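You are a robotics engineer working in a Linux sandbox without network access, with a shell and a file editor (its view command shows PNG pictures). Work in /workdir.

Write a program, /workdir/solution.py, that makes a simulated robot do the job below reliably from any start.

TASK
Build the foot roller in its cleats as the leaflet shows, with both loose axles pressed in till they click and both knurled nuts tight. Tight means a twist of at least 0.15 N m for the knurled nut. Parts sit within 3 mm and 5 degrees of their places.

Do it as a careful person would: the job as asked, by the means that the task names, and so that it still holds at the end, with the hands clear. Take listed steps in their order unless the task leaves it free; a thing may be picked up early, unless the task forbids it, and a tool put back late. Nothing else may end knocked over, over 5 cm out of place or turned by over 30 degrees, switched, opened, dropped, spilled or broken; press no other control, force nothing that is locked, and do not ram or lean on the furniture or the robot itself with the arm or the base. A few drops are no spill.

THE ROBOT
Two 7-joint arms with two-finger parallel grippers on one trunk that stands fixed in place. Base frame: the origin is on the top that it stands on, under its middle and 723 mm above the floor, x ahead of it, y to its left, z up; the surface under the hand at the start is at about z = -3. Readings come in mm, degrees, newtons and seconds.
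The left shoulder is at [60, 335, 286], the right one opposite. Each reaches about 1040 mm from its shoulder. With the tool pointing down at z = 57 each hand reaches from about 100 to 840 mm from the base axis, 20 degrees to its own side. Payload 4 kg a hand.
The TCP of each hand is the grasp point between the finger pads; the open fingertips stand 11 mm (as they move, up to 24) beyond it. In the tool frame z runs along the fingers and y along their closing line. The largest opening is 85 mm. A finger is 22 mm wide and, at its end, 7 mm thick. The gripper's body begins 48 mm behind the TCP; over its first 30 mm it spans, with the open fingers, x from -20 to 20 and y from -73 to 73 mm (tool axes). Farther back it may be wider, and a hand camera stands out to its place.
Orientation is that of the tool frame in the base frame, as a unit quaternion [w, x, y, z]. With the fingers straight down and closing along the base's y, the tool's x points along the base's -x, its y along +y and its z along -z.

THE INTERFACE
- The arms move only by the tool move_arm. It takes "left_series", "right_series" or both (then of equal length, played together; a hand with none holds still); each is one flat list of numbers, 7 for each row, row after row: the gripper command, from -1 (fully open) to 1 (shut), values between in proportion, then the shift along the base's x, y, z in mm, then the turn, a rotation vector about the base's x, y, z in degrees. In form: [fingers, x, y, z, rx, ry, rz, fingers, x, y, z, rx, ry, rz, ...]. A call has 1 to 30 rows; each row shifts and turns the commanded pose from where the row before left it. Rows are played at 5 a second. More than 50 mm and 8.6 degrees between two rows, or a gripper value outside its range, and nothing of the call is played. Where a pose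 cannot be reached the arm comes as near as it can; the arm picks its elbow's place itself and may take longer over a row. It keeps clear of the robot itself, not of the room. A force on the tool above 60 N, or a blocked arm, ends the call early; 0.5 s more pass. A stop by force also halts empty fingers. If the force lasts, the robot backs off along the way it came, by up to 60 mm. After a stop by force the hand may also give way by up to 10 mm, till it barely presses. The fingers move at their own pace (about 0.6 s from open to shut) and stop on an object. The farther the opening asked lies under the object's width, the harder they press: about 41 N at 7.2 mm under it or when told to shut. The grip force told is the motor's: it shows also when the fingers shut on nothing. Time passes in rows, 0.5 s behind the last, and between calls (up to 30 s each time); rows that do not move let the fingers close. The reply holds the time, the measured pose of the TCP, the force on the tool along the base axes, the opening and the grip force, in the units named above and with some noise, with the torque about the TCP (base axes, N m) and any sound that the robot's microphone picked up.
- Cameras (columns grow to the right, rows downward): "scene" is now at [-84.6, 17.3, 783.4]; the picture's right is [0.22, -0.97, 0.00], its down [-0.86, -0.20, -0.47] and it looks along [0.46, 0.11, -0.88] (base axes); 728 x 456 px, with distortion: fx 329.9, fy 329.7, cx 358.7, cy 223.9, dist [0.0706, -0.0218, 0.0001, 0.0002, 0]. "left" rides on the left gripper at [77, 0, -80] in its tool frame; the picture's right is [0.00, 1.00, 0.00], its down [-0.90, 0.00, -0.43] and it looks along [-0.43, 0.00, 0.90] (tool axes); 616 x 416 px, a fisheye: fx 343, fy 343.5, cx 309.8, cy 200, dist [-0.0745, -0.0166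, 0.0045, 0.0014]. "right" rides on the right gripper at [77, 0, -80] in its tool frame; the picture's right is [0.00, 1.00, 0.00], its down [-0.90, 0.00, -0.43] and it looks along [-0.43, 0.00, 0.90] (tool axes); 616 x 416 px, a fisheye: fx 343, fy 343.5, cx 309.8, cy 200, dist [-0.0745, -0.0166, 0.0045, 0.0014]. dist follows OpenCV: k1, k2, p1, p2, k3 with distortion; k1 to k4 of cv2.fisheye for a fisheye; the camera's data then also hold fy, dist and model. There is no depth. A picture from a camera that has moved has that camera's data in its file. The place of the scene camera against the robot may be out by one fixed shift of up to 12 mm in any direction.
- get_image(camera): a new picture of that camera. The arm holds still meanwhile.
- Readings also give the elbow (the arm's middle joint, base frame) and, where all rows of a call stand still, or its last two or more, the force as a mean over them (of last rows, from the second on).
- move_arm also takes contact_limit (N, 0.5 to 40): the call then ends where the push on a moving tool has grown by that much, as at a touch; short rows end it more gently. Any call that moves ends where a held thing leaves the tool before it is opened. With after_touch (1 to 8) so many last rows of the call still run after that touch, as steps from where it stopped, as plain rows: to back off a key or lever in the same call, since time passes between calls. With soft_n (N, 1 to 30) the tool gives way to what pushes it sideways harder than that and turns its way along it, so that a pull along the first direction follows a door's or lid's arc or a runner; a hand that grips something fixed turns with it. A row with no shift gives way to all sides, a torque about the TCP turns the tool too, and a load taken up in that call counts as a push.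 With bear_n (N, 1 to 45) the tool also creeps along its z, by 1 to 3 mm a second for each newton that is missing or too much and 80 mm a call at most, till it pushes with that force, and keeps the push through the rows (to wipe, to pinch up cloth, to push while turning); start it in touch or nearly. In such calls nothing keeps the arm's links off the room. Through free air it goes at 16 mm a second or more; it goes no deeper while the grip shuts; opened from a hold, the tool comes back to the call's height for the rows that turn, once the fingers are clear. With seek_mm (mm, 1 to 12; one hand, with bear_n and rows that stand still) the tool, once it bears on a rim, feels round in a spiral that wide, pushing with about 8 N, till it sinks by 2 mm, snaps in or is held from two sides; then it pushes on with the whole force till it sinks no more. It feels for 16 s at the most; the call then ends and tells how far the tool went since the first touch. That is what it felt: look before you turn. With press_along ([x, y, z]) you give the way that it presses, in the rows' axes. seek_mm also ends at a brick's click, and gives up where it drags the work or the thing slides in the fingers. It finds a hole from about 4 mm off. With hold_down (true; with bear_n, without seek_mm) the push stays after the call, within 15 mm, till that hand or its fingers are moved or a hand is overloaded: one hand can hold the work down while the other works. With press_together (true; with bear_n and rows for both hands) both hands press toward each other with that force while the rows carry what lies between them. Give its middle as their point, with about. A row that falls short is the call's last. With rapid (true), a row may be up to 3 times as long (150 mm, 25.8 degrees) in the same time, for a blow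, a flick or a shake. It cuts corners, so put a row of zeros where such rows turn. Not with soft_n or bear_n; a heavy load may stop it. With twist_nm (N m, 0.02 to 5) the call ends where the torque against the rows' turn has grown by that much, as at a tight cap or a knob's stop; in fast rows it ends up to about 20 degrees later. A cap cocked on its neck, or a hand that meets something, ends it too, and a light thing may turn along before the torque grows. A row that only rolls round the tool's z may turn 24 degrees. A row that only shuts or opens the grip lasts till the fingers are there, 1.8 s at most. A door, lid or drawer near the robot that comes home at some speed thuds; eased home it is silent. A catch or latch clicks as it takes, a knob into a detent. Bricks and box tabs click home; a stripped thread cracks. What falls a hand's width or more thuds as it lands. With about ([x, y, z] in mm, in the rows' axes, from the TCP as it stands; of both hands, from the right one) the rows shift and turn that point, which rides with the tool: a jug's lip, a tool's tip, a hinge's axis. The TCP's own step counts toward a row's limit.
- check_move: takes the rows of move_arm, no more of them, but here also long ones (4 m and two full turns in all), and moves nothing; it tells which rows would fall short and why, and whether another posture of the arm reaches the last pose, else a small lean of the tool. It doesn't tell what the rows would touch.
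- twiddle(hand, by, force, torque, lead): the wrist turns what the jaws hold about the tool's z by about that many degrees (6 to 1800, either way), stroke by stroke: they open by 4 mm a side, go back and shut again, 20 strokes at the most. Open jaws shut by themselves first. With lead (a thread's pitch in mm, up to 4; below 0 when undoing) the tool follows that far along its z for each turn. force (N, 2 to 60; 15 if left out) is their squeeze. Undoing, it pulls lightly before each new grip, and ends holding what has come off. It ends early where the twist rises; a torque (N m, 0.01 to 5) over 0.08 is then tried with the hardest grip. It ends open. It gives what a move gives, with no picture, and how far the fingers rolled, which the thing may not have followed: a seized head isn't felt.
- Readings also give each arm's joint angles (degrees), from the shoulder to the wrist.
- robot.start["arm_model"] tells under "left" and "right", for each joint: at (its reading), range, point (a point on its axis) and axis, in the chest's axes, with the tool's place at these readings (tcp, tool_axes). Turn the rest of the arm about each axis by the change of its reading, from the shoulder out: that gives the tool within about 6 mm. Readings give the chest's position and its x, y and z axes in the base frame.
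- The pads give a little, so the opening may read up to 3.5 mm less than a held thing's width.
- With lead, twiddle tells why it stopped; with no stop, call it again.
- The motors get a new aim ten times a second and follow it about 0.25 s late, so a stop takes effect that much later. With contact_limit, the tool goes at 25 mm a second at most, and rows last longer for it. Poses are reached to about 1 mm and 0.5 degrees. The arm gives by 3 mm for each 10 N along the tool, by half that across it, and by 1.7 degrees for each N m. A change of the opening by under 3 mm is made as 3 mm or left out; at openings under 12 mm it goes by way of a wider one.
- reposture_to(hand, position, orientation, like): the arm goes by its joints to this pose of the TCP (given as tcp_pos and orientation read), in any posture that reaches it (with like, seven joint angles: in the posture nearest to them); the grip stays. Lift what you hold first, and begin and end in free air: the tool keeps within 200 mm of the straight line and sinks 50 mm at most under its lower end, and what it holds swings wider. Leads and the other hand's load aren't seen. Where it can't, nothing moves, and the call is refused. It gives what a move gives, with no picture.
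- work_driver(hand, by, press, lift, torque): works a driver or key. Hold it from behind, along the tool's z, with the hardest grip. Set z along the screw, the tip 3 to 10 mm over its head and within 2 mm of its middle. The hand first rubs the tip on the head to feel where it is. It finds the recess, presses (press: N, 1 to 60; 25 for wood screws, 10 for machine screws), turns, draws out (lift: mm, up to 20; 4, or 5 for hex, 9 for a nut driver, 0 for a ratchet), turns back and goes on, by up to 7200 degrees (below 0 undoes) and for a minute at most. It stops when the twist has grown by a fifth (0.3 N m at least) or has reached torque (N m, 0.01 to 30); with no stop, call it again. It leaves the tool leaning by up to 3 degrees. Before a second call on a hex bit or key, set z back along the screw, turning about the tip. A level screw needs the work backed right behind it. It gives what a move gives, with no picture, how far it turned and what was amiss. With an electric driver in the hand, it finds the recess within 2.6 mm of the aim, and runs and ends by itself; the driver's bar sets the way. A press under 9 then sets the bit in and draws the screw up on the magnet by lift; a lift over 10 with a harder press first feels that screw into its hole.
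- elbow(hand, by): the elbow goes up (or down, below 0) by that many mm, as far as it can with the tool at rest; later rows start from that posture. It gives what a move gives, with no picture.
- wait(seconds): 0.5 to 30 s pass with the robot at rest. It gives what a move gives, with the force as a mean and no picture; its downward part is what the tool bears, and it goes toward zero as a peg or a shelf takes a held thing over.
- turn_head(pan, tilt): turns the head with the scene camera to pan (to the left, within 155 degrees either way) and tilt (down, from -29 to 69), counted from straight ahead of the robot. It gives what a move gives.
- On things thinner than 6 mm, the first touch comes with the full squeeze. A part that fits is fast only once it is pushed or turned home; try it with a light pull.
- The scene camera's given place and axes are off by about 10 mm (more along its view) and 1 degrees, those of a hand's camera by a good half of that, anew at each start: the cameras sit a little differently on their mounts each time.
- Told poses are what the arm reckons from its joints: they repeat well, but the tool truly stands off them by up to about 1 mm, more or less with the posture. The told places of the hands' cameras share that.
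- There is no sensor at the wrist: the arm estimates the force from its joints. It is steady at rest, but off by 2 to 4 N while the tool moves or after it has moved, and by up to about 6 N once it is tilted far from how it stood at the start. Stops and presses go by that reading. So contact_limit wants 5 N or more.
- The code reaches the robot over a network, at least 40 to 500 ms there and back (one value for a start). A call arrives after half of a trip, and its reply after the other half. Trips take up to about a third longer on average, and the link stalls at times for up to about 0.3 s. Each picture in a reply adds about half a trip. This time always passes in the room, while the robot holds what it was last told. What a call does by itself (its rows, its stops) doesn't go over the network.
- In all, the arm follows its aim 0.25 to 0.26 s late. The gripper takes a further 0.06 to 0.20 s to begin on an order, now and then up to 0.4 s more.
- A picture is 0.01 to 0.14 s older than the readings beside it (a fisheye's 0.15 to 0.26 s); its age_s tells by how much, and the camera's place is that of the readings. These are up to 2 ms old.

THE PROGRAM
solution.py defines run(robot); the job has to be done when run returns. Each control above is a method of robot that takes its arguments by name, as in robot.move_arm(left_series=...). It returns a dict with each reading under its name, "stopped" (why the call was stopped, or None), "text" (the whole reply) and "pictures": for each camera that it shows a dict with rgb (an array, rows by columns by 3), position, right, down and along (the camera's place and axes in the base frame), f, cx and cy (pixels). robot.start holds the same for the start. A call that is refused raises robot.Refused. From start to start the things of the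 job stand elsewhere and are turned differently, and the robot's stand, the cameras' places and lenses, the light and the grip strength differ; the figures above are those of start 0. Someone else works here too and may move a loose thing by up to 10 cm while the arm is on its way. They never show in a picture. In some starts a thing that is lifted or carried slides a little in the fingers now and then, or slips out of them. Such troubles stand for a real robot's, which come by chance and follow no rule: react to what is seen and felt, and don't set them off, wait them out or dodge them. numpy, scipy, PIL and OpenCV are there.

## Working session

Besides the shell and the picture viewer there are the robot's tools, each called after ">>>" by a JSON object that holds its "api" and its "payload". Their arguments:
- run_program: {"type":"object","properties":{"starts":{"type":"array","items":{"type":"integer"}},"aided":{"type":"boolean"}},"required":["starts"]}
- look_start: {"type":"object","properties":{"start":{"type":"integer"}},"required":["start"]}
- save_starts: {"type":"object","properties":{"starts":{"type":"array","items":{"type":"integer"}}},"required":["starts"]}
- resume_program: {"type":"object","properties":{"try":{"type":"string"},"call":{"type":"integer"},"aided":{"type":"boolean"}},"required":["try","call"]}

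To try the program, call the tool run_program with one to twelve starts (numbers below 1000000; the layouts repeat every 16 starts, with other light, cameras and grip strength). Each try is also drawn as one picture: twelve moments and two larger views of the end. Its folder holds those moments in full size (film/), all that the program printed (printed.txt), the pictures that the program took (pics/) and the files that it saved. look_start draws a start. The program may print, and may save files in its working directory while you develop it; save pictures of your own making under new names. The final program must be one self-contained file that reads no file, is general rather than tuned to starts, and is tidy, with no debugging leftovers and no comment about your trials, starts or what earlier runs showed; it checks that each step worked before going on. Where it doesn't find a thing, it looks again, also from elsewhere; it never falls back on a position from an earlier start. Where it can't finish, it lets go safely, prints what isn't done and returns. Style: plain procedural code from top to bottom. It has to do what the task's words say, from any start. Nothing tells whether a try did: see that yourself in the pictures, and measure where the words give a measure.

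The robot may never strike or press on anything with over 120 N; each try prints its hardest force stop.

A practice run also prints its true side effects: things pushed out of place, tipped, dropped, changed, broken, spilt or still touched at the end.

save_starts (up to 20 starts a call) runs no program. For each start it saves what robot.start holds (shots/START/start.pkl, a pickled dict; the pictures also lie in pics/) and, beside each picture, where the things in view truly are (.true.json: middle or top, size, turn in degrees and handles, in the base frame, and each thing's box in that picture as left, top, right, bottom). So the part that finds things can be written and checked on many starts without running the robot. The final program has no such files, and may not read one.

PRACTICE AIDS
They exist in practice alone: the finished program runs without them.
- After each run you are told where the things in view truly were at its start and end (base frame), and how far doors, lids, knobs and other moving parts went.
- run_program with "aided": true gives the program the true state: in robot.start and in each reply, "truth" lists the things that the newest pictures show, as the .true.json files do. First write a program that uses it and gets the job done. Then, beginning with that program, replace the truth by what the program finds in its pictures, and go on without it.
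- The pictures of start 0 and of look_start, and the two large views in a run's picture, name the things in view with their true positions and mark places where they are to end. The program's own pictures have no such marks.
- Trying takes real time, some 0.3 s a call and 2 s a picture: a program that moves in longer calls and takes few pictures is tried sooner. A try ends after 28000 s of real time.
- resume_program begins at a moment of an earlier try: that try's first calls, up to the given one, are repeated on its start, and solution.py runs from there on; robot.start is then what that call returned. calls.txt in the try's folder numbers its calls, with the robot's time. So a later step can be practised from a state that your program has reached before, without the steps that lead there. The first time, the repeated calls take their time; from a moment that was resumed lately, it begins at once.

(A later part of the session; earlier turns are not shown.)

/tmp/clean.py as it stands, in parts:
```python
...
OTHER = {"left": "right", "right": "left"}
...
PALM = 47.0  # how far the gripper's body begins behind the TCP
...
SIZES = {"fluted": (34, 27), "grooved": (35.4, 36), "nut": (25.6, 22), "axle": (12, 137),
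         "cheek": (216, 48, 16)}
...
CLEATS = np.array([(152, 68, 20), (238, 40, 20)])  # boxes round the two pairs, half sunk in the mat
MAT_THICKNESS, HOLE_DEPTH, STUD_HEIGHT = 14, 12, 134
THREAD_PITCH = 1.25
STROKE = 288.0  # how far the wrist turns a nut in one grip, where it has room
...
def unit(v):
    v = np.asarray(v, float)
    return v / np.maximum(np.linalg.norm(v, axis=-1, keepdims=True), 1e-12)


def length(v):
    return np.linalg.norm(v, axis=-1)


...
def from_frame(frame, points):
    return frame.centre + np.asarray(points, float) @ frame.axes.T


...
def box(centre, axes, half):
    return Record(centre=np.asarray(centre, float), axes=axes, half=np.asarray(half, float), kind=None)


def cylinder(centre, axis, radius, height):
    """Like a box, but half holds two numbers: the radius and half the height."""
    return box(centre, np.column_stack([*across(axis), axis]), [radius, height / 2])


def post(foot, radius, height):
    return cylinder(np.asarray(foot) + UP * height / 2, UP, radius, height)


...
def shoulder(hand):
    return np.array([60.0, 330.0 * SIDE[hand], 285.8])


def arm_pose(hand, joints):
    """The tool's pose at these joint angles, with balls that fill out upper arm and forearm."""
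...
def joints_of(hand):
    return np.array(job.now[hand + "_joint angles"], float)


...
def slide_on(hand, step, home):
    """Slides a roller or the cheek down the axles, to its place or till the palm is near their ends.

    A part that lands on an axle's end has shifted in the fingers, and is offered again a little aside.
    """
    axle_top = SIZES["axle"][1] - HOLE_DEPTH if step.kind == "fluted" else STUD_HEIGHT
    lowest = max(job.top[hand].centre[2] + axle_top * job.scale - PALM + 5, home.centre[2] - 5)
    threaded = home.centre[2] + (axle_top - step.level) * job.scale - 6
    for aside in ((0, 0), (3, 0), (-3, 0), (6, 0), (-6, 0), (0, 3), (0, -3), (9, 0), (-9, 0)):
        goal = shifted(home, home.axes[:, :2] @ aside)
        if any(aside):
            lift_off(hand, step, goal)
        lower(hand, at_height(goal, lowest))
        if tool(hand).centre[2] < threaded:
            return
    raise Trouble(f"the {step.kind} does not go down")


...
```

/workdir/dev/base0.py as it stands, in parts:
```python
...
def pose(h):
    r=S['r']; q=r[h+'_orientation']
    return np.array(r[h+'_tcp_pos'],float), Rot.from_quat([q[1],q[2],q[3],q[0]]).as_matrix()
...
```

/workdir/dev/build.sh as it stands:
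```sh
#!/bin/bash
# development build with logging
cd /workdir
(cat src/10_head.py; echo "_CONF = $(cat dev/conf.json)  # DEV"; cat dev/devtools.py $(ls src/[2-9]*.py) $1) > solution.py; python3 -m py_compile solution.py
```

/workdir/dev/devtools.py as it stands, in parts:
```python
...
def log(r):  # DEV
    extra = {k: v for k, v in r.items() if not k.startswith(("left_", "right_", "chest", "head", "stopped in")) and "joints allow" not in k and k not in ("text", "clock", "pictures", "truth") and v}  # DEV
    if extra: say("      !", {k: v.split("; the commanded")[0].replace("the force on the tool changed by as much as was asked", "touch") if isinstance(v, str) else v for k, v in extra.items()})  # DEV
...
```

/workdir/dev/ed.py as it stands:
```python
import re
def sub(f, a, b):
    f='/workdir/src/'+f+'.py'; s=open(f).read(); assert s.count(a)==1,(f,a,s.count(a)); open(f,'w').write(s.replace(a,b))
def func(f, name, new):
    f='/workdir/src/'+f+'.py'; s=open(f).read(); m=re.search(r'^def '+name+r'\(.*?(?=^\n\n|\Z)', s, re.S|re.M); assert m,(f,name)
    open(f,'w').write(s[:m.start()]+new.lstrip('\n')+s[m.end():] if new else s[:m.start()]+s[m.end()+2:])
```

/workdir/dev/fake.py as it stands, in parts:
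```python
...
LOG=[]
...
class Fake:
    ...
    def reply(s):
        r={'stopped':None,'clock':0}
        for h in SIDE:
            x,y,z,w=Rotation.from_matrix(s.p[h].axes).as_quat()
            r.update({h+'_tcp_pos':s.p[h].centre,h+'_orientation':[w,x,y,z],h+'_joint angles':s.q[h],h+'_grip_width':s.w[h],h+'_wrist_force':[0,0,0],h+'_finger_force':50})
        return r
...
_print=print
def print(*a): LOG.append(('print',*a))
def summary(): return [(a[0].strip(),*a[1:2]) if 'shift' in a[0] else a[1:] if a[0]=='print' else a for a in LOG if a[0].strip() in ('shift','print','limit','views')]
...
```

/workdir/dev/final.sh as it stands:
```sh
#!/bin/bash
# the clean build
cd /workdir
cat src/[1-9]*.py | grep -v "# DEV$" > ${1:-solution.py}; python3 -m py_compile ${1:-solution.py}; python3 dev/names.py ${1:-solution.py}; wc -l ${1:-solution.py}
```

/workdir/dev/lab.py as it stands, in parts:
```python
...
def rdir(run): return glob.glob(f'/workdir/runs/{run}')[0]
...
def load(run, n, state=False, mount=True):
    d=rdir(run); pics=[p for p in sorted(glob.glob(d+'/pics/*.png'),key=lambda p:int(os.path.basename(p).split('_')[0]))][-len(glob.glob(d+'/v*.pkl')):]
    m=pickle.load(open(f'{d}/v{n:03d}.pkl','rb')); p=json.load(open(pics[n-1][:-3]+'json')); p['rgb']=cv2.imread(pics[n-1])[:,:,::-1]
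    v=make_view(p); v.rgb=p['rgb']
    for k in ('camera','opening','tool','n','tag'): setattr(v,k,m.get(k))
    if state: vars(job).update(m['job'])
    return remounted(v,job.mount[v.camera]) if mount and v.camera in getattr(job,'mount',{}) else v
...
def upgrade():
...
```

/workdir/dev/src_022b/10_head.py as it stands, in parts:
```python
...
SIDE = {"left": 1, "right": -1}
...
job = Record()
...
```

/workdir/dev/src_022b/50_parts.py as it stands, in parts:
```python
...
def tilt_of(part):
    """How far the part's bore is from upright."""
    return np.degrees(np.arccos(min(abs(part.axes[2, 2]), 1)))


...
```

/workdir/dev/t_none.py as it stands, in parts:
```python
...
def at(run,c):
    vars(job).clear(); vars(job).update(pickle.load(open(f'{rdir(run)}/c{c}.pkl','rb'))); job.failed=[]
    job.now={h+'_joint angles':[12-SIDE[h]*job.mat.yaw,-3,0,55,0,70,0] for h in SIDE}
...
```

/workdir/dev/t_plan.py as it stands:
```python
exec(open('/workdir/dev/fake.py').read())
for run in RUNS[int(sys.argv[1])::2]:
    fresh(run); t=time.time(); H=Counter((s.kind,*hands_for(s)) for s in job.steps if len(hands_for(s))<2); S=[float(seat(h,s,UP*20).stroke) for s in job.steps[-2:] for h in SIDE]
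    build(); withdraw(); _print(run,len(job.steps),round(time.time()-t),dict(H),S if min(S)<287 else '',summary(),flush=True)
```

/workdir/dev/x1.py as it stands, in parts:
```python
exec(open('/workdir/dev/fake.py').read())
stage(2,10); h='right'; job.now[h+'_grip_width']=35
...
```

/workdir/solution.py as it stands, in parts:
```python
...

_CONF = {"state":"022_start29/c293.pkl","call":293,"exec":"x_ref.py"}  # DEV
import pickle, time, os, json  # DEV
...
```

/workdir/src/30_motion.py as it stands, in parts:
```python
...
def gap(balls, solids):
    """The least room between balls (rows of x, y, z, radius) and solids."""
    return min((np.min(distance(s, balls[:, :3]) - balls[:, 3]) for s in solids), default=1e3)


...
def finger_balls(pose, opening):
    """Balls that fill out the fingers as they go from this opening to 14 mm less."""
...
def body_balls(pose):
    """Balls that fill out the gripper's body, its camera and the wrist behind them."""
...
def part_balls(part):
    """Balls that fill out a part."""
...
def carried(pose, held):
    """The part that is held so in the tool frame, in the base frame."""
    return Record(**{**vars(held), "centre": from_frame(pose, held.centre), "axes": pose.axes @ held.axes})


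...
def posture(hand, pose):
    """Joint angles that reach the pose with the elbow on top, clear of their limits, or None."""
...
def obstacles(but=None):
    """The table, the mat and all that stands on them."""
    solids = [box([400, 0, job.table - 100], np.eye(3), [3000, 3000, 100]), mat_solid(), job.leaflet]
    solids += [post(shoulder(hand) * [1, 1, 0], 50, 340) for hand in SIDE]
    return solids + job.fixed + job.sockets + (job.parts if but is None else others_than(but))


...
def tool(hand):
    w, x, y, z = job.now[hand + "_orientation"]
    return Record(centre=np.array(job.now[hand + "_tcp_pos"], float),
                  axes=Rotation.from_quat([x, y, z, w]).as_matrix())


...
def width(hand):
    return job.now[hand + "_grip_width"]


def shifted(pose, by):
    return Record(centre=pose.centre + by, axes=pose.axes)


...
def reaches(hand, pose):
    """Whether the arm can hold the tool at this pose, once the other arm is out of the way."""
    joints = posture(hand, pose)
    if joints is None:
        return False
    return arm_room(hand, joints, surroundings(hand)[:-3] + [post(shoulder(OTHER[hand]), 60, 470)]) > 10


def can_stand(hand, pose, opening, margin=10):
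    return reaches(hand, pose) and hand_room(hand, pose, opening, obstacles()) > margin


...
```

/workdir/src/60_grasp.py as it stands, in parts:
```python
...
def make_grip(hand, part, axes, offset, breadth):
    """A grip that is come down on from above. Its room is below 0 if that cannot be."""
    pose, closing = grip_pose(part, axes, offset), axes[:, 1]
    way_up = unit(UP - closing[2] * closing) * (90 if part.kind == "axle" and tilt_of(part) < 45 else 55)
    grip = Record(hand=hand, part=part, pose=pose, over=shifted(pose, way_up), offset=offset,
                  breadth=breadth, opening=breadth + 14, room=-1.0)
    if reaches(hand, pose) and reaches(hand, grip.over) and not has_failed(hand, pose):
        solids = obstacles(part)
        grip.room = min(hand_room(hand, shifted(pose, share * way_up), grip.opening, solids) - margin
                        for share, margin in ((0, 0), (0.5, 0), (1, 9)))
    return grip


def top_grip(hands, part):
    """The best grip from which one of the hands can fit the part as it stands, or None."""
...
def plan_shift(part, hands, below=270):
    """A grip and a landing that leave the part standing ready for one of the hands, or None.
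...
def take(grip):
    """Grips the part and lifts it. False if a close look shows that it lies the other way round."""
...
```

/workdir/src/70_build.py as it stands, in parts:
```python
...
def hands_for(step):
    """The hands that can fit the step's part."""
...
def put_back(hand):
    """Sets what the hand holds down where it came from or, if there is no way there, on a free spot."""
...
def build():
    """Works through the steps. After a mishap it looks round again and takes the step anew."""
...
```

```bash
cd /workdir && cat > dev/t_flip.py <<'E'
exec(open('/workdir/dev/fake.py').read())
def from_cp(run,c):
    vars(job).clear(); vars(job).update(pickle.load(open(f'{rdir(run)}/c{c}.pkl','rb'))); job.failed=[]
    job.now={h+'_joint angles':[12-SIDE[h]*job.mat.yaw,-3,0,55,0,70,0] for h in SIDE}
    upgrade(); job.robot=Fake()
    for h in SIDE:
        if not job.parked[h]: job.robot.p[h]=job.aim[h]; job.robot.q[h]=posture(h,job.aim[h]); job.robot.w[h]=job.opening[h]
    job.now=job.robot.reply(); job.aim={h:tool(h) for h in SIDE}; LOG.clear()
_rp=reposture
def reposture(hand,pose,joints):
    _print('   rp',hand,job.held[hand] is not None,pose.centre.round(),joints.round()); return _rp(hand,pose,joints)
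for run,c in (('022_start29',278),('022_start26',622)):
    from_cp(run,c); del job.steps[1:]; t=time.time(); build(); _print(run,len(job.steps),summary(),round(time.time()-t))
E
python3 dev/t_flip.py
```

```text
   rp left False [341. 250. 278.] [ 16.  -9.   0. 121.   0.  55. -19.]
   rp left False [328. 632.  80.] [-16.  39.   0. 134. -86. -44.   9.]
   rp left True [319. 642.  76.] [-50.  27.   0. 133. -72.  -1.  -1.]
   rp left True [258. 609. 204.] [-90.  12.   0. 131. -55.  51. -13.]
   rp left True [258. 548.  93.] [-90.  37.   0. 131. -55.  51. -13.]
   rp left False [266. 544. 101.] [-46.  19.   0. 131.   0.  30.  43.]
   rp left True [283. 250. 207.] [ 20.  -2.   0. 129.   0.  53. -23.]
022_start29 0 [('shift', 'fluted')] 9Traceback (most recent call last):
  File "/workdir/dev/t_flip.py", line 13, in <module>
    from_cp(run,c); del job.steps[1:]; t=time.time(); build(); _print(run,len(job.steps),summary(),round(time.time()-t))
                                                      ~~~~~^^
  File "/workdir/src/70_build.py", line 271, in build
    do_step(job.steps[0])
    ~~~~~~~^^^^^^^^^^^^^^
  File "/workdir/src/70_build.py", line 175, in do_step
    hand = fetch(step.kind, hands_for(step))
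                            ~~~~~~~~~^^^^^^
  File "/workdir/src/70_build.py", line 50, in hands_for
    home = seat(hand, step, top_offset(make_part(step.kind, job.base.centre)))
  File "/workdir/src/70_build.py", line 24, in seat
    free = [reaches(hand, Record(centre=middle + offset[2] * UP, axes=tool_axes(yaw))) for yaw in tried]
            ~~~~~~~^^^^^^^^^^^^^^^^^^^^^^^^^^^^^^^^^^^^^^^^^^^^^^^^^^^^^^^^^^^^^^^^^^^
  File "/workdir/src/30_motion.py", line 380, in reaches
    return arm_room(hand, joints, surroundings(hand)[:-3] + [post(shoulder(OTHER[hand]), 60, 470)]) > 10
                                  ~~~~~~~~~~~~^^^^^^
  File "/workdir/src/30_motion.py", line 124, in surroundings
    other = arm_pose(OTHER[hand], joints_of(OTHER[hand]))
  File "/workdir/src/30_motion.py", line 85, in arm_pose
    axes = about_z(-side * joints[0]) @ about_y(joints[1])
                           ~~~~~~^^^
IndexError: too many indices for array: array is 0-dimensional, but 1 were indexed
```

```bash
cd /workdir && python3 - <<'E'
s=open('dev/t_flip.py').read()
s=s.replace("if not job.parked[h]:","if not job.parked[h] and posture(h,job.aim[h]) is not None:").replace("(('022_start29',278),('022_start26',622))","(('022_start26',622),)")
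s+='''
# putting back elsewhere
_gt=gets_to
for run,c in (('022_start29',278),('022_start26',622),('022_start26',94),('022_start26',518),('022_start26',124)):
    from_cp(run,c); step=job.steps[0]; hands=hands_for(step); P=[p for p in job.parts if p.kind==step.kind]
    g=next(filter(None,(top_grip(hands,p) for p in P)),None) or plan_shift(P[0],hands)[0]
    take(g); src=job.held[g.hand].source
    def gets_to(hand,goal): return goal is not src.over and _gt(hand,goal)
    t=time.time(); put_back(g.hand); p=job.parts[-1]; _print(run,c,p.kind,src.part.centre,tilt_of(src.part),'->',p.centre,tilt_of(p),round(time.time()-t,1),job.held)
'''
open('dev/t_flip.py','w').write(s)
E
python3 dev/t_flip.py
```

```text
   rp right False [ 548. -338.  736.] [-1. -3.  0. 55.  0. 70.  0.]
   rp left False [663. 265. 372.] [  6.  22.   0.  73.  -0.  58. -39.]
   rp left False [572. 418.  79.] [-10.  42.   0.  89.  -0.  48. -71.]
   rp left False [317. 163. 326.] [ 33.   0.   0. 103.   0.  77. -59.]
   rp left False [543. 360.  95.] [-19.  48.   0.  83. -27.  68. -43.]
   rp left True [317. 163. 326.] [ 33.   0.   0. 103.   0.  77. -18.]
   rp left True [525. -20. 231.] [ 36.  21.   0. 114. -48.   3.  -5.]
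   rp left True [548. 287. 171.] [ 38.  38.   0. 124. -89. -60.   7.]
   rp left True [522. 307.  88.] [ 38.  50.   0. 124. -89. -60.   7.]
   rp left False [560. 277. 266.] [ 38.  25.   0. 124. -89. -60.   7.]
   rp left False [ 465. -134.  303.] [ 47.  17.   0. 109. -48.   4.   8.]
   rp left False [255.  18. 338.] [58.  8.  0. 92.  0. 80.  9.]
   rp left False [523. 262. 129.] [ 8. 33.  0. 97.  0. 50. 11.]
   rp left False [533. 319.  97.] [ 1. 36.  0. 98.  0. 46. 12.]
   rp left True [317. 163. 326.] [ 33.   0.   0. 103.   0.  77. -66.]
   rp left True [273.  80. 205.] [  50.   10.    0.  116.    0.   54. -144.]
022_start26 0 [('shift', 'nut'), ('shift', 'nut')] 13
   rp left False [341. 250. 278.] [ 16.  -9.   0. 121.   0.  55. -19.]
   rp left False [328. 632.  80.] [-16.  39.   0. 134. -86. -44.   9.]Traceback (most recent call last):
  File "/workdir/dev/t_flip.py", line 22, in <module>
    t=time.time(); put_back(g.hand); p=job.parts[-1]; _print(run,c,p.kind,src.part.centre,tilt_of(src.part),'->',p.centre,tilt_of(p),round(time.time()-t,1),job.held)
                   ~~~~~~~~^^^^^^^^
  File "/workdir/src/70_build.py", line 207, in put_back
    raise Trouble(f"the {source.part.kind} could not be put back")
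Trouble: the fluted could not be put back
```

```bash
cd /workdir && grep -n "hand_room\|can_stand\|finger_balls" src/*.py dev/*.py | cut -c1-170
```

```text
src/30_motion.py:35:def finger_balls(pose, opening):
src/30_motion.py:139:def hand_room(hand, pose, opening, solids):
src/30_motion.py:141:    balls = [finger_balls(pose, opening), body_balls(pose)]
src/30_motion.py:298:    cramped = min(8, hand_room(hand, first, width(hand), solids) - 1)
src/30_motion.py:307:                or hand_room(hand, pose, width(hand), solids) < margin):
src/30_motion.py:322:                or hand_room(hand, pose, width(hand), solids + around) < margin):
src/30_motion.py:383:def can_stand(hand, pose, opening, margin=10):
src/30_motion.py:384:    return reaches(hand, pose) and hand_room(hand, pose, opening, obstacles()) > margin
src/30_motion.py:447:        if can_stand(hand, pose, width(hand), 15) and gets_to(hand, pose):
src/60_grasp.py:28:        grip.room = min(hand_room(hand, shifted(pose, share * way_up), grip.opening, solids) - margin
dev/fake.py:59:            p=arm_pose(hand,q); O=obstacles()+surroundings(hand); G=[hand_room(hand,p,width(hand),[o]) for o in O]; i=int(np.argmin(G))
dev/x1.py:7:        q=s0+s*(v-s0); p=arm_pose(h,q); _print(q.round(),p.centre.round(),round(arm_room(h,q,surroundings(h))),round(hand_room(h,p,35,obstacles()+surroundings
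dev/x2.py:20:    if q is not None and can_stand("left",g,85) and swing_is_clear("left",np.array(job.now["left_joint angles"],float),q):
```

```bash
cd /workdir && python3 - <<'E'
exec(open('dev/ed.py').read())
func('30_motion','hand_room','''
def hand_room(hand, pose, solids):
    """The least room that the gripper, and what it carries, has to the solids."""
    balls = [finger_balls(pose, width(hand)), body_balls(pose)]
    if job.held[hand] is not None:
        balls.append(part_balls(carried(pose, job.held[hand])))
    return gap(np.vstack(balls), solids)
''')
sub('30_motion','hand_room(hand, first, width(hand), solids)','hand_room(hand, first, solids)')
sub('30_motion','hand_room(hand, pose, width(hand), solids) <','hand_room(hand, pose, solids) <')
sub('30_motion','hand_room(hand, pose, width(hand), solids + around)','hand_room(hand, pose, solids + around)')
func('30_motion','can_stand','')
sub('30_motion','if can_stand(hand, pose, width(hand), 15) and gets_to(hand, pose):','if reaches(hand, pose) and hand_room(hand, pose, obstacles()) > 15 and gets_to(hand, pose):')
sub('60_grasp','''        solids = obstacles(part)
        grip.room = min(hand_room(hand, shifted(pose, share * way_up), grip.opening, solids) - margin
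''','''        balls, solids = np.vstack([finger_balls(pose, grip.opening), body_balls(pose)]), obstacles(part)
        grip.room = min(gap(balls + [*share * way_up, 0], solids) - margin
''')
s=open('dev/fake.py').read(); s=s.replace("hand_room(hand,p,width(hand),[o])","hand_room(hand,p,[o])"); open('dev/fake.py','w').write(s)
E
python3 dev/t_flip.py | grep -v "  rp"
```

```text
022_start26 0 [('shift', 'nut'), ('shift', 'nut')] 13
022_start29 278 fluted [326.35 644.22  16.09] 89.99994649611736 -> [264.18 574.14  29.66] 90.0 5.0 {'left': None, 'right': None}
022_start26 622 nut [571.69 418.05   9.28] 89.9999022423654 -> [540.   348.24  22.98] 90.0 0.0 {'left': None, 'right': None}
022_start26 94 axle [ 405.1  -296.42   77.53] 0.00045410004295235937 -> [ 405.1  -296.42   77.54] 0.0 0.0 {'left': None, 'right': None}Traceback (most recent call last):
  File "/workdir/dev/t_flip.py", line 19, in <module>
    g=next(filter(None,(top_grip(hands,p) for p in P)),None) or plan_shift(P[0],hands)[0]
                                                                           ~^^^
IndexError: list index out of range
```

```bash
cd /workdir && (timeout 560 python3 dev/t_mc.py 11 fluted:moved:14 nut:path:12 grooved:frame:12 axle:path:6 > /tmp/m0.txt 2>&1 &  timeout 560 python3 dev/t_mc.py 12 grooved:path:14 cheek:moved:8 nut:moved:12 fluted:frame:12 cheek:path:6 > /tmp/m1.txt 2>&1; wait); cat /tmp/m0.txt /tmp/m1.txt | cut -c1-250
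```

```text
fluted:moved:14 {0: 8, 1: 4, 2: 2} 13
nut:path:12 {1: 5, 2: 6, 0: 1} 11
   STUCK left held False
      [536. 223. 736.] [13. -3.  0. 55.  0. 70. -0.] room 154 107.6 33 None w 49 [True, True, True, True, False, True]
      [152.  22.  99.] [  81.   32.    0.  111.   10.   56. -162.] room 12 -12.9 35 None w 49 [False, False, False, False, True, False]
   STUCK left held False
      [536. 223. 736.] [13. -3.  0. 55.  0. 70. 48.] room 172 101.3 33 None w 49 [True, True, True, True, False, True]
      [153.  26. 100.] [ 82.  35.   0. 107.  11.  61.  16.] room 13 -13.8 35 None w 49 [False, False, False, False, True, False]
  FAIL 1 [154.  29.] base [-118.  -44.] off mat -11.0 t 36 y -105 near cheek 3 {'the left hand '}
  FAIL 13 [199. 298.] base [-107.   52.] off mat -18.0 t 90 y 34 near cheek 8 {'no grooved is '}
grooved:frame:12 {2: 4, 1: 6, 'fail': 2} 46
axle:path:6 {1: 5, 2: 1} 13
grooved:path:14 {1: 9, 0: 5} 6
  FAIL 2 [354. 129.] base [23. 63.] off mat -152.0 t 0 y -1 near None 5 {'no cheek is to'}
cheek:moved:8 {1: 3, 0: 4, 'fail': 1} 17
nut:moved:12 {0: 3, 1: 3, 2: 6} 17
fluted:frame:12 {1: 4, 0: 6, 2: 2} 14
cheek:path:6 {1: 3, 0: 3} 6
```

```bash
cd /workdir && cat src/20_pictures.py src/40_mat.py src/45_calib.py; cat dev/names.py
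```

```text
# ------------------------------------------------------------------ pictures

def lens_radius(lens, angle):
    """How far from the picture's middle, in focal lengths, a ray at this angle lands."""
    k = lens["dist"]
    if lens["model"] == "fisheye":
        t = np.minimum(angle, 1.5)
        return t * (1 + k[0] * t**2 + k[1] * t**4 + k[2] * t**6 + k[3] * t**8)
    t = np.tan(np.minimum(angle, 1.05))
    return t * (1 + k[0] * t**2 + k[1] * t**4 + k[4] * t**6)


def project(view, points):
    c = to_frame(view, points)
    off = np.hypot(c[..., 0], c[..., 1]) + 1e-9
    lens = view.lens
    gain = lens_radius(lens, np.arctan2(off, c[..., 2])) / off
    return np.stack([lens["cx"] + lens["f"] * gain * c[..., 0],
                     lens["cy"] + lens["fy"] * gain * c[..., 1]], axis=-1)


def rays(view, pixels):
    lens = view.lens
    flat = (np.asarray(pixels, float) - [lens["cx"], lens["cy"]]) / [lens["f"], lens["fy"]]
    table = np.linspace(0, 1.5, 1000)
    angle = np.interp(length(flat), lens_radius(lens, table), table)[..., None]
    return np.concatenate([unit(flat) * np.sin(angle), np.cos(angle)], axis=-1) @ view.axes.T


def on_level(view, pixels, z):
    """Where the rays of these pixels meet the level z."""
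    ray = rays(view, pixels)
    return view.centre + ray * ((z - view.centre[2]) / ray[..., 2])[..., None]


def sample(image, pixels):
    """The image's values between its pixels; 0 outside it."""
    return ndimage.map_coordinates(image, [pixels[..., 1], pixels[..., 0]], order=1)


def in_sight(view, pixels):
    """Which pixels of a hand camera's picture show the room, not the fingers or the lens's rim."""
    column, row = pixels[..., 0] - view.lens["cx"], pixels[..., 1] - view.lens["cy"]
    column, row = np.abs(column) / view.lens["f"], row / view.lens["fy"]
    rows, columns = view.red.shape
    inside = (pixels > 3).all(axis=-1) & (pixels < [columns - 4, rows - 12]).all(axis=-1)
    return inside & (np.hypot(column, row) < 0.93) & ((row < 0.11) | (column < view.opening / 300))


def make_view(picture):
    """A picture with its camera's pose and the measures of colour that the rest works on.

    Mat and table have about the same ratio of red to blue, in light and in shade; wood and
    brass have a far higher one. "warmth" is the logarithm of that ratio against the ground's,
    "tint" the red in excess of it, which blends evenly across a blurred edge.
    """
    rgb = cv2.GaussianBlur(picture["rgb"].astype(np.float32), (0, 0), 0.7) + 8
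    red, green, blue = cv2.split(rgb)
    ratio = np.log(red / blue)
    counts, edges = np.histogram(ratio[green > 0.6 * np.median(green)], 100, (-1, 1))
    ground = edges[np.argmax(ndimage.gaussian_filter1d(counts.astype(float), 3))] + 0.01
    axes = np.array([picture["right"], picture["down"], picture["along"]], float).T
    return Record(centre=np.array(picture["position"], float),
                  axes=Rotation.from_matrix(axes).as_matrix(),
                  lens={k: picture[k] for k in ("f", "fy", "cx", "cy", "dist", "model")},
                  red=red, green=green, warmth=ratio - np.float32(ground),
                  tint=red - blue * np.float32(np.exp(ground)),
                  greenness=np.log(green) - np.log(red * blue) / 2)


def largest_patch(mask):
    labels, count = ndimage.label(mask)
    if count == 0:
        return mask
    return labels == 1 + np.argmax(np.bincount(labels.ravel())[1:])


# ------------------------------------------------------------------ the mat and the cleats

def find_mat(view):
    """The green mat as a rectangle: x away from the robot, y along its length."""
    cells = grid(np.arange(90, 760, 3.0), np.arange(-750, 900, 3.0), 10)
    pixels = project(view, cells)
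    bright = sample(view.green, pixels)
    lit = (bright > 0.4 * np.median(bright)) & (sample(view.warmth, pixels) < 0.25)
    green = ndimage.median_filter(sample(view.greenness, pixels), 5)
    low, high = np.percentile(green[lit], [45, 92])
    labels, _ = ndimage.label(ndimage.binary_opening(lit & (green > (low + high) / 2), None, 3))
    sizes = np.bincount(labels.ravel(), labels.ravel() > 0)
    mask = sizes[labels] > 0.1 * sizes.max()
    if high - low < 0.06 or mask.sum() < 1000:
        return None
    centre, (span, depth), angle = cv2.minAreaRect(cells[mask][:, :2].astype(np.float32))
    if span < depth:
        span, depth, angle = depth, span, angle + 90
    if not (740 < span < 930 and 260 < depth < 390):
        return None
    yaw = wrap(angle + 90, 180)
    return Record(centre=np.array([*centre, 10.0]), axes=about_z(yaw), yaw=yaw,
                  half=np.array([depth, span]) / 2)


def find_cleats(view, mat):
    """The middle of the dark cheek that has a pale cleat along either side."""
    cells = from_frame(mat, grid(np.arange(-200, 200, 2.0), np.arange(-420, 420, 2.0), 14))
    pixels = project(view, cells)
    warm = np.clip(sample(view.warmth, pixels) / 0.3, 0, 1)
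    green = sample(view.green, pixels)
    pale = np.clip(green / np.median(green), 0, 1.3)
    cheek = ndimage.uniform_filter(warm, (112, 15))
    middle = ndimage.uniform_filter(pale, (64, 15))
    strip = ndimage.maximum_filter(ndimage.uniform_filter(warm * pale, (64, 3)), (1, 4))
    score = cheek**4 * (np.minimum(np.roll(strip, 14, 1), np.roll(strip, -14, 1)) - middle)
    row, column = np.unravel_index(np.argmax(score), score.shape)
    if score[row, column] < 0.04:
        return None
    along = largest_patch(ndimage.uniform_filter(warm, (3, 19))[:, column] > 0.65)
    return cells[along, column].mean(axis=0)


# ------------------------------------------------------------------ how a hand's camera sits on its mount

def steepest(view, image, starts, ends):
    """On each line between two points, the pixel where the image rises fastest, and by how much."""
    first, last = project(view, starts), project(view, ends)
    shares = np.linspace(0, 1, 41)
    pixels = first[:, None] + shares[None, :, None] * (last - first)[:, None]
    spacing = np.mean(length(last - first)) / 40
    rise_per_pixel = ndimage.gaussian_filter1d(sample(image, pixels), 0.6 / spacing, axis=1, order=1,
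                                               mode="nearest") / spacing
    lines, best = np.arange(len(pixels)), np.argmax(rise_per_pixel, axis=1)
    return pixels[lines, best], rise_per_pixel[lines, best]


def hole_middle(view, centre, radius):
    """The pixel in the middle of a dark hole in a level face, or None if there is no round hole."""
    spokes = ring(UP, 28)
    for reach in (3.0, 2.0, 2.0):
        rim, rises = steepest(view, view.red, centre + (radius - reach) * spokes,
                              centre + (radius + reach) * spokes)
        points = on_level(view, rim, centre[2])
        centre = centre + 2 * (points - centre).mean(axis=0)
    radii = length(points - centre)
    is_round = np.std(radii) < 0.4 and abs(np.mean(radii) - radius) < 1.2
    if is_round and np.percentile(rises, 10) > 1.5 and in_sight(view, rim).all():
        return project(view, centre)
    return None


def base_holes(view, middle):
    """The pixels of the near and the far hole of the cheek in the cleats, or None."""
    frame = Record(centre=middle, axes=job.mat.axes)
    cells = from_frame(frame, grid(np.arange(-75, 75.5), np.arange(-48, 48.5)))
    shade = np.log(sample(view.red, project(view, cells)) + 1)
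    around = [ndimage.shift(shade, 9 * spoke[:2], order=0, mode="nearest") for spoke in ring(UP, 10)]
    score = np.min(around, axis=0) - ndimage.gaussian_filter(shade, 2.5)
    pair = ndimage.maximum_filter(score, 5)
    pair = np.minimum(pair[:-50], pair[50:])
    row, column = np.unravel_index(np.argmax(pair), pair.shape)
    pixels = []
    for first in (row, row + 50):
        window = np.s_[max(first - 4, 0):first + 5, max(column - 4, 0):column + 5]
        pixels.append(hole_middle(view, cells[window].reshape(-1, 3)[np.argmax(score[window])], 5.9))
    return None if any(pixel is None for pixel in pixels) else np.array(pixels)


def fit_mount(sights, middle):
    """The camera's mount and the two holes that agree best with all sights (view, pixels)."""
    def misses(p):
        holes = p[[[6, 7, 10], [8, 9, 10]]]
        rows = [(project(remounted(view, p[:6]), holes) - pixels).ravel() for view, pixels in sights]
        return np.concatenate([p[:3] / 6, p[3:6] / 0.6, np.concatenate(rows) / 0.3])

    fit = least_squares(misses, [0] * 6 + [*middle[:2], *middle])
    fit = least_squares(misses, fit.x, loss="cauchy", f_scale=2)
    p = fit.x
    say("mount", p[:6], "holes", p[6:], "worst", 0.3 * np.abs(fit.fun[6:]).reshape(-1, 4).max(axis=1), "pitch", length(p[8:10] - p[6:8]), "yaw", heading(p[8:10] - p[6:8]))  # DEV
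    return Record(mount=p[:6], near=p[[6, 7, 10]], far=p[[8, 9, 10]],
                  misses=0.3 * np.abs(fit.fun[6:]).reshape(-1, 4).max(axis=1),
                  doubt=np.sqrt(np.diag(np.linalg.inv(fit.jac.T @ fit.jac)))[:3].max())


def measure_mat(views):
    """Sets the mat's four edges where the hand cameras see them."""
    mat = job.mat
    limits = np.array([-mat.half, mat.half])
    for axis, end in ((0, 0), (0, 1), (1, 0), (1, 1)):
        line = np.zeros((40, 3))
        line[:, axis], line[:, 1 - axis] = limits[end, axis], np.linspace(*0.8 * limits[:, 1 - axis], 40)
        line, out, found = from_frame(mat, line), (2 * end - 1) * mat.axes[:, axis], []
        for view in views:
            points = line[in_sight(view, project(view, line + 40 * out))
                          & in_sight(view, project(view, line - 40 * out))]
            if len(points) and (view.centre - line[0]) @ out < 30:
                for reach in (40, 6):
                    pixels, _ = steepest(view, cv2.GaussianBlur(view.greenness, (0, 0), 1.5),
                                         points + reach * out, points - reach * out)
                    points = on_level(view, pixels, mat.centre[2])
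                found += list(to_frame(mat, points)[:, axis])
        if found:
            limits[end, axis] = np.median(found)
    mat.centre, mat.half = from_frame(mat, [*limits.mean(axis=0), 0]), (limits[1] - limits[0]) / 2


def leaflet_space(mat, margin):
    """The room that the leaflet takes, leaning back behind the middle of the mat."""
    return box(from_frame(mat, [mat.half[0] + 205, 0, 62]), mat.axes @ about_y(30),
               np.array([110, 215, 160]) + margin)


# undefined / unused global names
import ast, builtins, sys, symtable
src=open(sys.argv[1]).read(); top=symtable.symtable(src,'s','exec')
defined={s.get_name() for s in top.get_symbols() if s.is_assigned() or s.is_imported()}; used={s.get_name() for s in top.get_symbols() if s.is_referenced()}
def walk(t):
    for s in t.get_symbols():
        if s.is_global() and s.is_referenced():
            used.add(s.get_name())
            if s.get_name() not in defined and not hasattr(builtins,s.get_name()): print('undefined',s.get_name(),'in',t.get_name())
    for c in t.get_children(): walk(c)
for c in top.get_children(): walk(c)
print('unused:',sorted(defined-used))
for f in ast.parse(src).body:
    if isinstance(f,ast.FunctionDef):
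        N=[n for n in ast.walk(f) if isinstance(n,ast.Name)]; L={n.id for n in N if isinstance(n.ctx,ast.Load)}
        u=({n.id for n in N}|{a.arg for a in f.args.args})-L-{'_'}
        if u: print('unused in',f.name,u)
print('long lines:',[i+1 for i,l in enumerate(src.split('\n')) if len(l)>112 and not l.endswith('# DEV')])
```

```bash
cd /workdir && cat dev/slides.py | head -20; python3 - <<'E'
import re,glob,collections
D=collections.defaultdict(list)
for d in sorted(glob.glob('/workdir/runs/02[0-2]_start*')):
    t=open(d+'/log.txt').read()
    s=float(re.search(r'scale ([\d.]+)',t).group(1))
    for blk in t.split('STEP')[1:]:
        n,kind=blk.split()[:2]
        A=re.findall(r'   at \[([^\]]*)\]',blk)
        if A and kind not in('nut',): D[int(n),kind].append(round(float(A[-1].split()[2]),1))
for k in sorted(D): print(k,sorted(D[k]))
E
```

```text
exec(open('dev/lab.py').read())
for d in sorted(glob.glob('runs/'+sys.argv[1]+'*')):
    r=os.path.basename(d); M=metas(r); o=[]
    for a,b in zip(M,M[1:]):
        if a['tag'][:2]=='A ' and b['tag'][:2]=='B ' and a['truth']:
            def near(m):
                t=min(m['truth'],key=lambda t:length(m['tool'].centre+20*m['tool'].axes[:,2]-t['centre'])); return to_frame(m['tool'],t['centre']),t['tilt']
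            (pa,ta),(pb,tb)=near(a),near(b)
            if length(pb)<60 and (length(pa-pb)>1.5 or abs(ta-tb)>1): print(r,a['n'],a['tag'],pa.round(1),(pb-pa).round(1),ta,tb)
(0, 'axle') [-8.0, -7.9, -7.8, -7.8, -7.7, -7.7, -7.6, -7.6, -7.6, -7.5, -7.5, -7.2, -7.1, -7.0, -6.9, -6.8, -6.2, -4.5, -3.7, -1.4, -0.2, -0.1, -0.1, -0.1, -0.1, -0.0, 0.1, 0.1, 0.1, 0.1, 0.1, 0.2, 0.2, 0.2, 0.5, 5.8]
(1, 'axle') [-8.5, -8.2, -7.8, -7.7, -7.7, -7.7, -7.7, -7.6, -7.5, -7.3, -7.3, -7.0, -6.9, -6.9, -6.8, -5.0, -4.4, -2.2, -1.4, -0.2, -0.2, -0.1, -0.1, -0.1, 0.0, 0.1, 0.1, 0.1, 0.1, 0.2, 0.2, 0.3, 0.4, 0.4, 0.4, 0.9]
(2, 'fluted') [42.2, 42.3, 43.3, 43.4, 43.6, 43.7, 43.8, 43.9, 44.1, 44.1, 44.1, 44.5, 44.5, 44.5, 45.0, 45.0, 45.0, 45.0, 46.0, 46.1, 46.3, 46.5, 46.8, 46.9, 46.9, 47.1, 47.1, 47.4, 47.4, 47.4, 47.4, 47.6, 47.8, 47.9, 49.5, 50.7]
(3, 'fluted') [40.9, 42.2, 43.0, 43.3, 43.5, 43.8, 44.0, 44.1, 44.1, 44.1, 44.2, 44.4, 44.4, 45.0, 45.2, 45.2, 45.4, 45.6, 45.8, 45.8, 46.1, 46.6, 46.9, 46.9, 46.9, 46.9, 46.9, 47.2, 47.3, 47.4, 47.9, 48.1, 48.2, 48.6, 49.0, 49.4]
(4, 'fluted') [17.5, 17.6, 17.8, 17.8, 18.3, 18.4, 18.4, 18.6, 18.6, 18.8, 18.9, 19.1, 19.1, 19.1, 19.4, 19.4, 19.7, 19.9, 20.0, 20.2, 20.4, 20.4, 20.6, 20.6, 20.8, 20.8, 21.0, 21.1, 21.5, 21.7, 21.8, 22.3, 22.7, 22.8, 22.8, 23.6]
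(5, 'fluted') [17.3, 17.6, 17.9, 17.9, 18.0, 18.2, 18.3, 18.3, 18.6, 18.6, 18.8, 18.8, 18.8, 18.9, 18.9, 19.0, 19.0, 19.1, 19.6, 19.6, 19.9, 20.0, 20.3, 20.4, 20.6, 20.6, 20.6, 20.8, 21.1, 21.2, 21.2, 21.4, 21.4, 21.4, 22.3, 23.2]
(6, 'fluted') [-4.6, -4.4, -0.4, -0.3, -0.3, -0.2, -0.2, -0.2, -0.2, -0.2, -0.2, -0.2, -0.2, -0.2, -0.1, -0.1, -0.1, -0.1, -0.1, -0.1, -0.1, -0.1, -0.1, -0.1, -0.1, -0.0, -0.0, 0.0, 0.0, 0.0, -0.0, 0.1, 0.1, 0.2, 0.2, 0.3]
(7, 'fluted') [-0.5, -0.3, -0.3, -0.3, -0.2, -0.2, -0.2, -0.2, -0.2, -0.2, -0.1, -0.1, -0.1, -0.1, -0.1, 0.0, 0.0, -0.0, -0.0, -0.0, -0.0, 0.0, 0.0, 0.0, -0.0, 0.0, 0.1, 0.1, 0.1, 0.1, 0.2, 0.2, 0.2, 0.3, 0.5]
(8, 'fluted') [-5.0, -4.0, -0.5, -0.5, -0.4, -0.3, -0.3, -0.3, -0.3, -0.3, -0.2, -0.2, -0.2, -0.2, -0.1, -0.1, -0.1, -0.1, -0.1, -0.1, -0.1, -0.1, 0.0, 0.0, -0.0, 0.1, 0.1, 0.1, 0.1, 0.1, 0.1, 0.3, 0.3, 0.4, 0.4]
(9, 'fluted') [-4.6, -3.3, -0.6, -0.4, -0.4, -0.4, -0.3, -0.3, -0.3, -0.2, -0.2, -0.2, -0.2, -0.2, -0.1, -0.1, -0.1, -0.1, -0.1, -0.1, -0.1, -0.1, 0.0, 0.0, -0.0, 0.0, -0.0, 0.1, 0.1, 0.1, 0.1, 0.1, 0.1, 0.2]
(10, 'grooved') [44.0, 44.0, 44.1, 44.5, 44.5, 44.9, 45.2, 45.3, 45.4, 45.4, 45.7, 45.7, 46.1, 46.2, 46.3, 46.8, 46.9, 47.0, 47.2, 48.3, 48.4, 49.0, 49.1, 49.3, 49.8, 49.8, 50.0, 51.2, 51.3, 51.5, 51.7, 51.7, 51.9, 52.0]
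(11, 'grooved') [43.8, 44.3, 44.3, 44.5, 44.5, 44.6, 44.8, 44.8, 44.9, 45.3, 46.1, 46.1, 46.2, 46.4, 46.4, 46.6, 46.8, 47.3, 47.6, 48.1, 48.3, 49.2, 49.3, 49.5, 49.7, 49.9, 50.1, 51.4, 51.4, 51.6, 51.7, 52.0, 52.1, 52.3]
(12, 'grooved') [10.2, 10.5, 10.6, 10.7, 11.0, 11.2, 11.3, 11.4, 11.5, 11.7, 11.9, 12.1, 12.1, 12.3, 12.4, 12.5, 12.7, 12.9, 13.0, 13.2, 14.1, 14.3, 14.3, 14.3, 14.4, 14.5, 14.5, 15.3, 15.4, 15.7, 15.7, 15.7, 15.9, 16.2]
(13, 'grooved') [10.3, 10.5, 11.0, 11.2, 11.3, 11.5, 11.6, 11.7, 11.8, 11.8, 12.0, 12.1, 12.3, 12.6, 12.6, 12.8, 12.9, 13.1, 13.3, 13.9, 14.2, 14.2, 14.3, 14.5, 14.6, 14.7, 14.7, 15.7, 15.7, 15.7, 15.7, 15.8, 16.1, 16.4]
(14, 'grooved') [-5.7, -0.9, -0.7, -0.5, -0.5, -0.5, -0.5, -0.3, -0.3, -0.3, -0.3, -0.3, -0.3, -0.3, -0.2, -0.2, -0.2, -0.2, -0.2, -0.2, -0.1, -0.1, -0.1, -0.1, -0.1, -0.1, -0.0, 0.0, 0.0, 0.1, 0.1, 0.1, 0.2, 0.4]
(15, 'grooved') [-0.4, -0.4, -0.4, -0.4, -0.4, -0.3, -0.3, -0.3, -0.2, -0.2, -0.2, -0.2, -0.2, -0.2, -0.2, -0.2, -0.1, -0.1, -0.1, -0.1, -0.1, -0.1, -0.0, -0.0, -0.0, 0.1, 0.1, 0.1, 0.1, 0.1, 0.2, 0.3, 0.3]
(16, 'cheek') [-0.6, -0.4, -0.3, -0.2, -0.2, -0.1, -0.1, -0.1, -0.1, 0.1, 0.2, 0.3, 0.4, 0.4, 0.5, 0.5, 0.5, 0.6, 0.7, 0.8, 0.8, 0.8, 1.0, 1.1, 1.2, 1.3, 1.3, 1.8, 2.2, 2.5, 3.2, 3.3]
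```

```bash
cd /workdir && python3 - <<'E'
exec(open('dev/ed.py').read())
func('30_motion','surroundings','''
def fixtures(hand):
    """The walls round the table, the leaflet, and the stands of the head and of the other arm."""
    mat = job.mat
    deep, wide = mat.half
    walls = [box(from_frame(mat, [0, side * (wide + 305), 0]), mat.axes, [2000, 100, 2000]) for side in (-1, 1)]
    walls.append(box(from_frame(mat, [deep + 310, 0, 0]), mat.axes, [100, 2000, 2000]))
    return walls + [job.leaflet, post([15, 0, 0], 70, 300), post([-110, 0, 0], 110, 850),
                    post(shoulder(OTHER[hand]) * [1, 1, 0], 52, 400)]


def surroundings(hand):
    """The fixtures and the other arm."""
    other = arm_pose(OTHER[hand], joints_of(OTHER[hand]))
    line = [*other.balls[[0, 5, 11], :3], other.centre + 25 * other.axes[:, 2]]
    return fixtures(hand) + [cylinder((start + end) / 2, unit(end - start), radius, length(end - start) + 50)
                             for start, end, radius in zip(line, line[1:], (56, 56, 90))]
''')
sub('30_motion','surroundings(hand)[:-3] +','fixtures(hand) +')
sub('60_grasp','''        balls, solids = np.vstack([finger_balls(pose, grip.opening), body_balls(pose)]), obstacles(part)
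''','''        balls = np.vstack([finger_balls(pose, grip.opening), body_balls(pose)])
        solids = obstacles(part) + fixtures(hand)
''')
sub('70_build','''    axle_top = SIZES["axle"][1] - HOLE_DEPTH if step.kind == "fluted" else STUD_HEIGHT
    lowest = max(job.top[hand].centre[2] + axle_top * job.scale - PALM + 5, home.centre[2] - 5)
    threaded = home.centre[2] + (axle_top - step.level) * job.scale - 6
''','''    end = (AXLE_HEIGHT if step.kind == "fluted" else STUD_HEIGHT) * job.scale
    lowest = max(job.top[hand].centre[2] + end - PALM + 5, home.centre[2] - 5)
    threaded = home.centre[2] + (AXLE_HEIGHT - step.level) * job.scale - 8
''')
sub('10_head','''MAT_THICKNESS, HOLE_DEPTH, STUD_HEIGHT = 14, 12, 134
''','''MAT_THICKNESS, HOLE_DEPTH = 14, 12
AXLE_HEIGHT, STUD_HEIGHT = 125, 134  # the ends of the loose and of the fixed axles, over the base cheek
''')
E
dev/final.sh /tmp/clean.py; (timeout 560 python3 dev/t_mc.py 11 fluted:moved:14 nut:path:12 grooved:frame:12  > /tmp/m0.txt 2>&1 &  timeout 560 python3 dev/t_plan.py 0 > /tmp/m1.txt 2>&1; wait); cat /tmp/m0.txt /tmp/m1.txt | cut -c1-250; dev/build.sh
```

```text
unused: ['run']
long lines: []
1835 /tmp/clean.py
fluted:moved:14 {0: 8, 1: 4, 2: 2} 13
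nut:path:12 {1: 5, 2: 6, 0: 1} 11
  FAIL 13 [199. 298.] base [-107.   52.] off mat -18.0 t 90 y 34 near cheek 8 {'no grooved is '}
grooved:frame:12 {2: 4, 1: 7, 'fail': 1} 12
018_start1 0 35 {}  [('shift', 'fluted'), ('shift', 'fluted'), ('shift', 'fluted'), ('shift', 'grooved'), ('shift', 'grooved'), ('shift', 'nut')]
018_start3 0 37 {}  [('shift', 'fluted'), ('shift', 'grooved'), ('shift', 'nut'), ('shift', 'nut')]
020_start5 0 30 {}  [('shift', 'fluted'), ('shift', 'grooved')]
020_start7 0 26 {}  [('shift', 'fluted'), ('shift', 'grooved')]
020_start9 0 37 {}  [('shift', 'fluted'), ('shift', 'grooved'), ('shift', 'grooved'), ('shift', 'grooved')]
020_start11 0 45 {('axle', 'right'): 1, ('fluted', 'right'): 4, ('grooved', 'left'): 3, ('grooved', 'right'): 3, ('nut', 'left'): 1, ('nut', 'right'): 1} [288.0, 288.0, 0.0, 156.0] [('shift', 'fluted'), ('shift', 'fluted'), ('shift', 'fluted'), ('shi
020_start13 0 45 {('grooved', 'right'): 3}  [('shift', 'fluted'), ('shift', 'fluted'), ('shift', 'fluted'), ('shift', 'fluted'), ('shift', 'nut')]
020_start15 0 19 {}  [('shift', 'fluted')]
```

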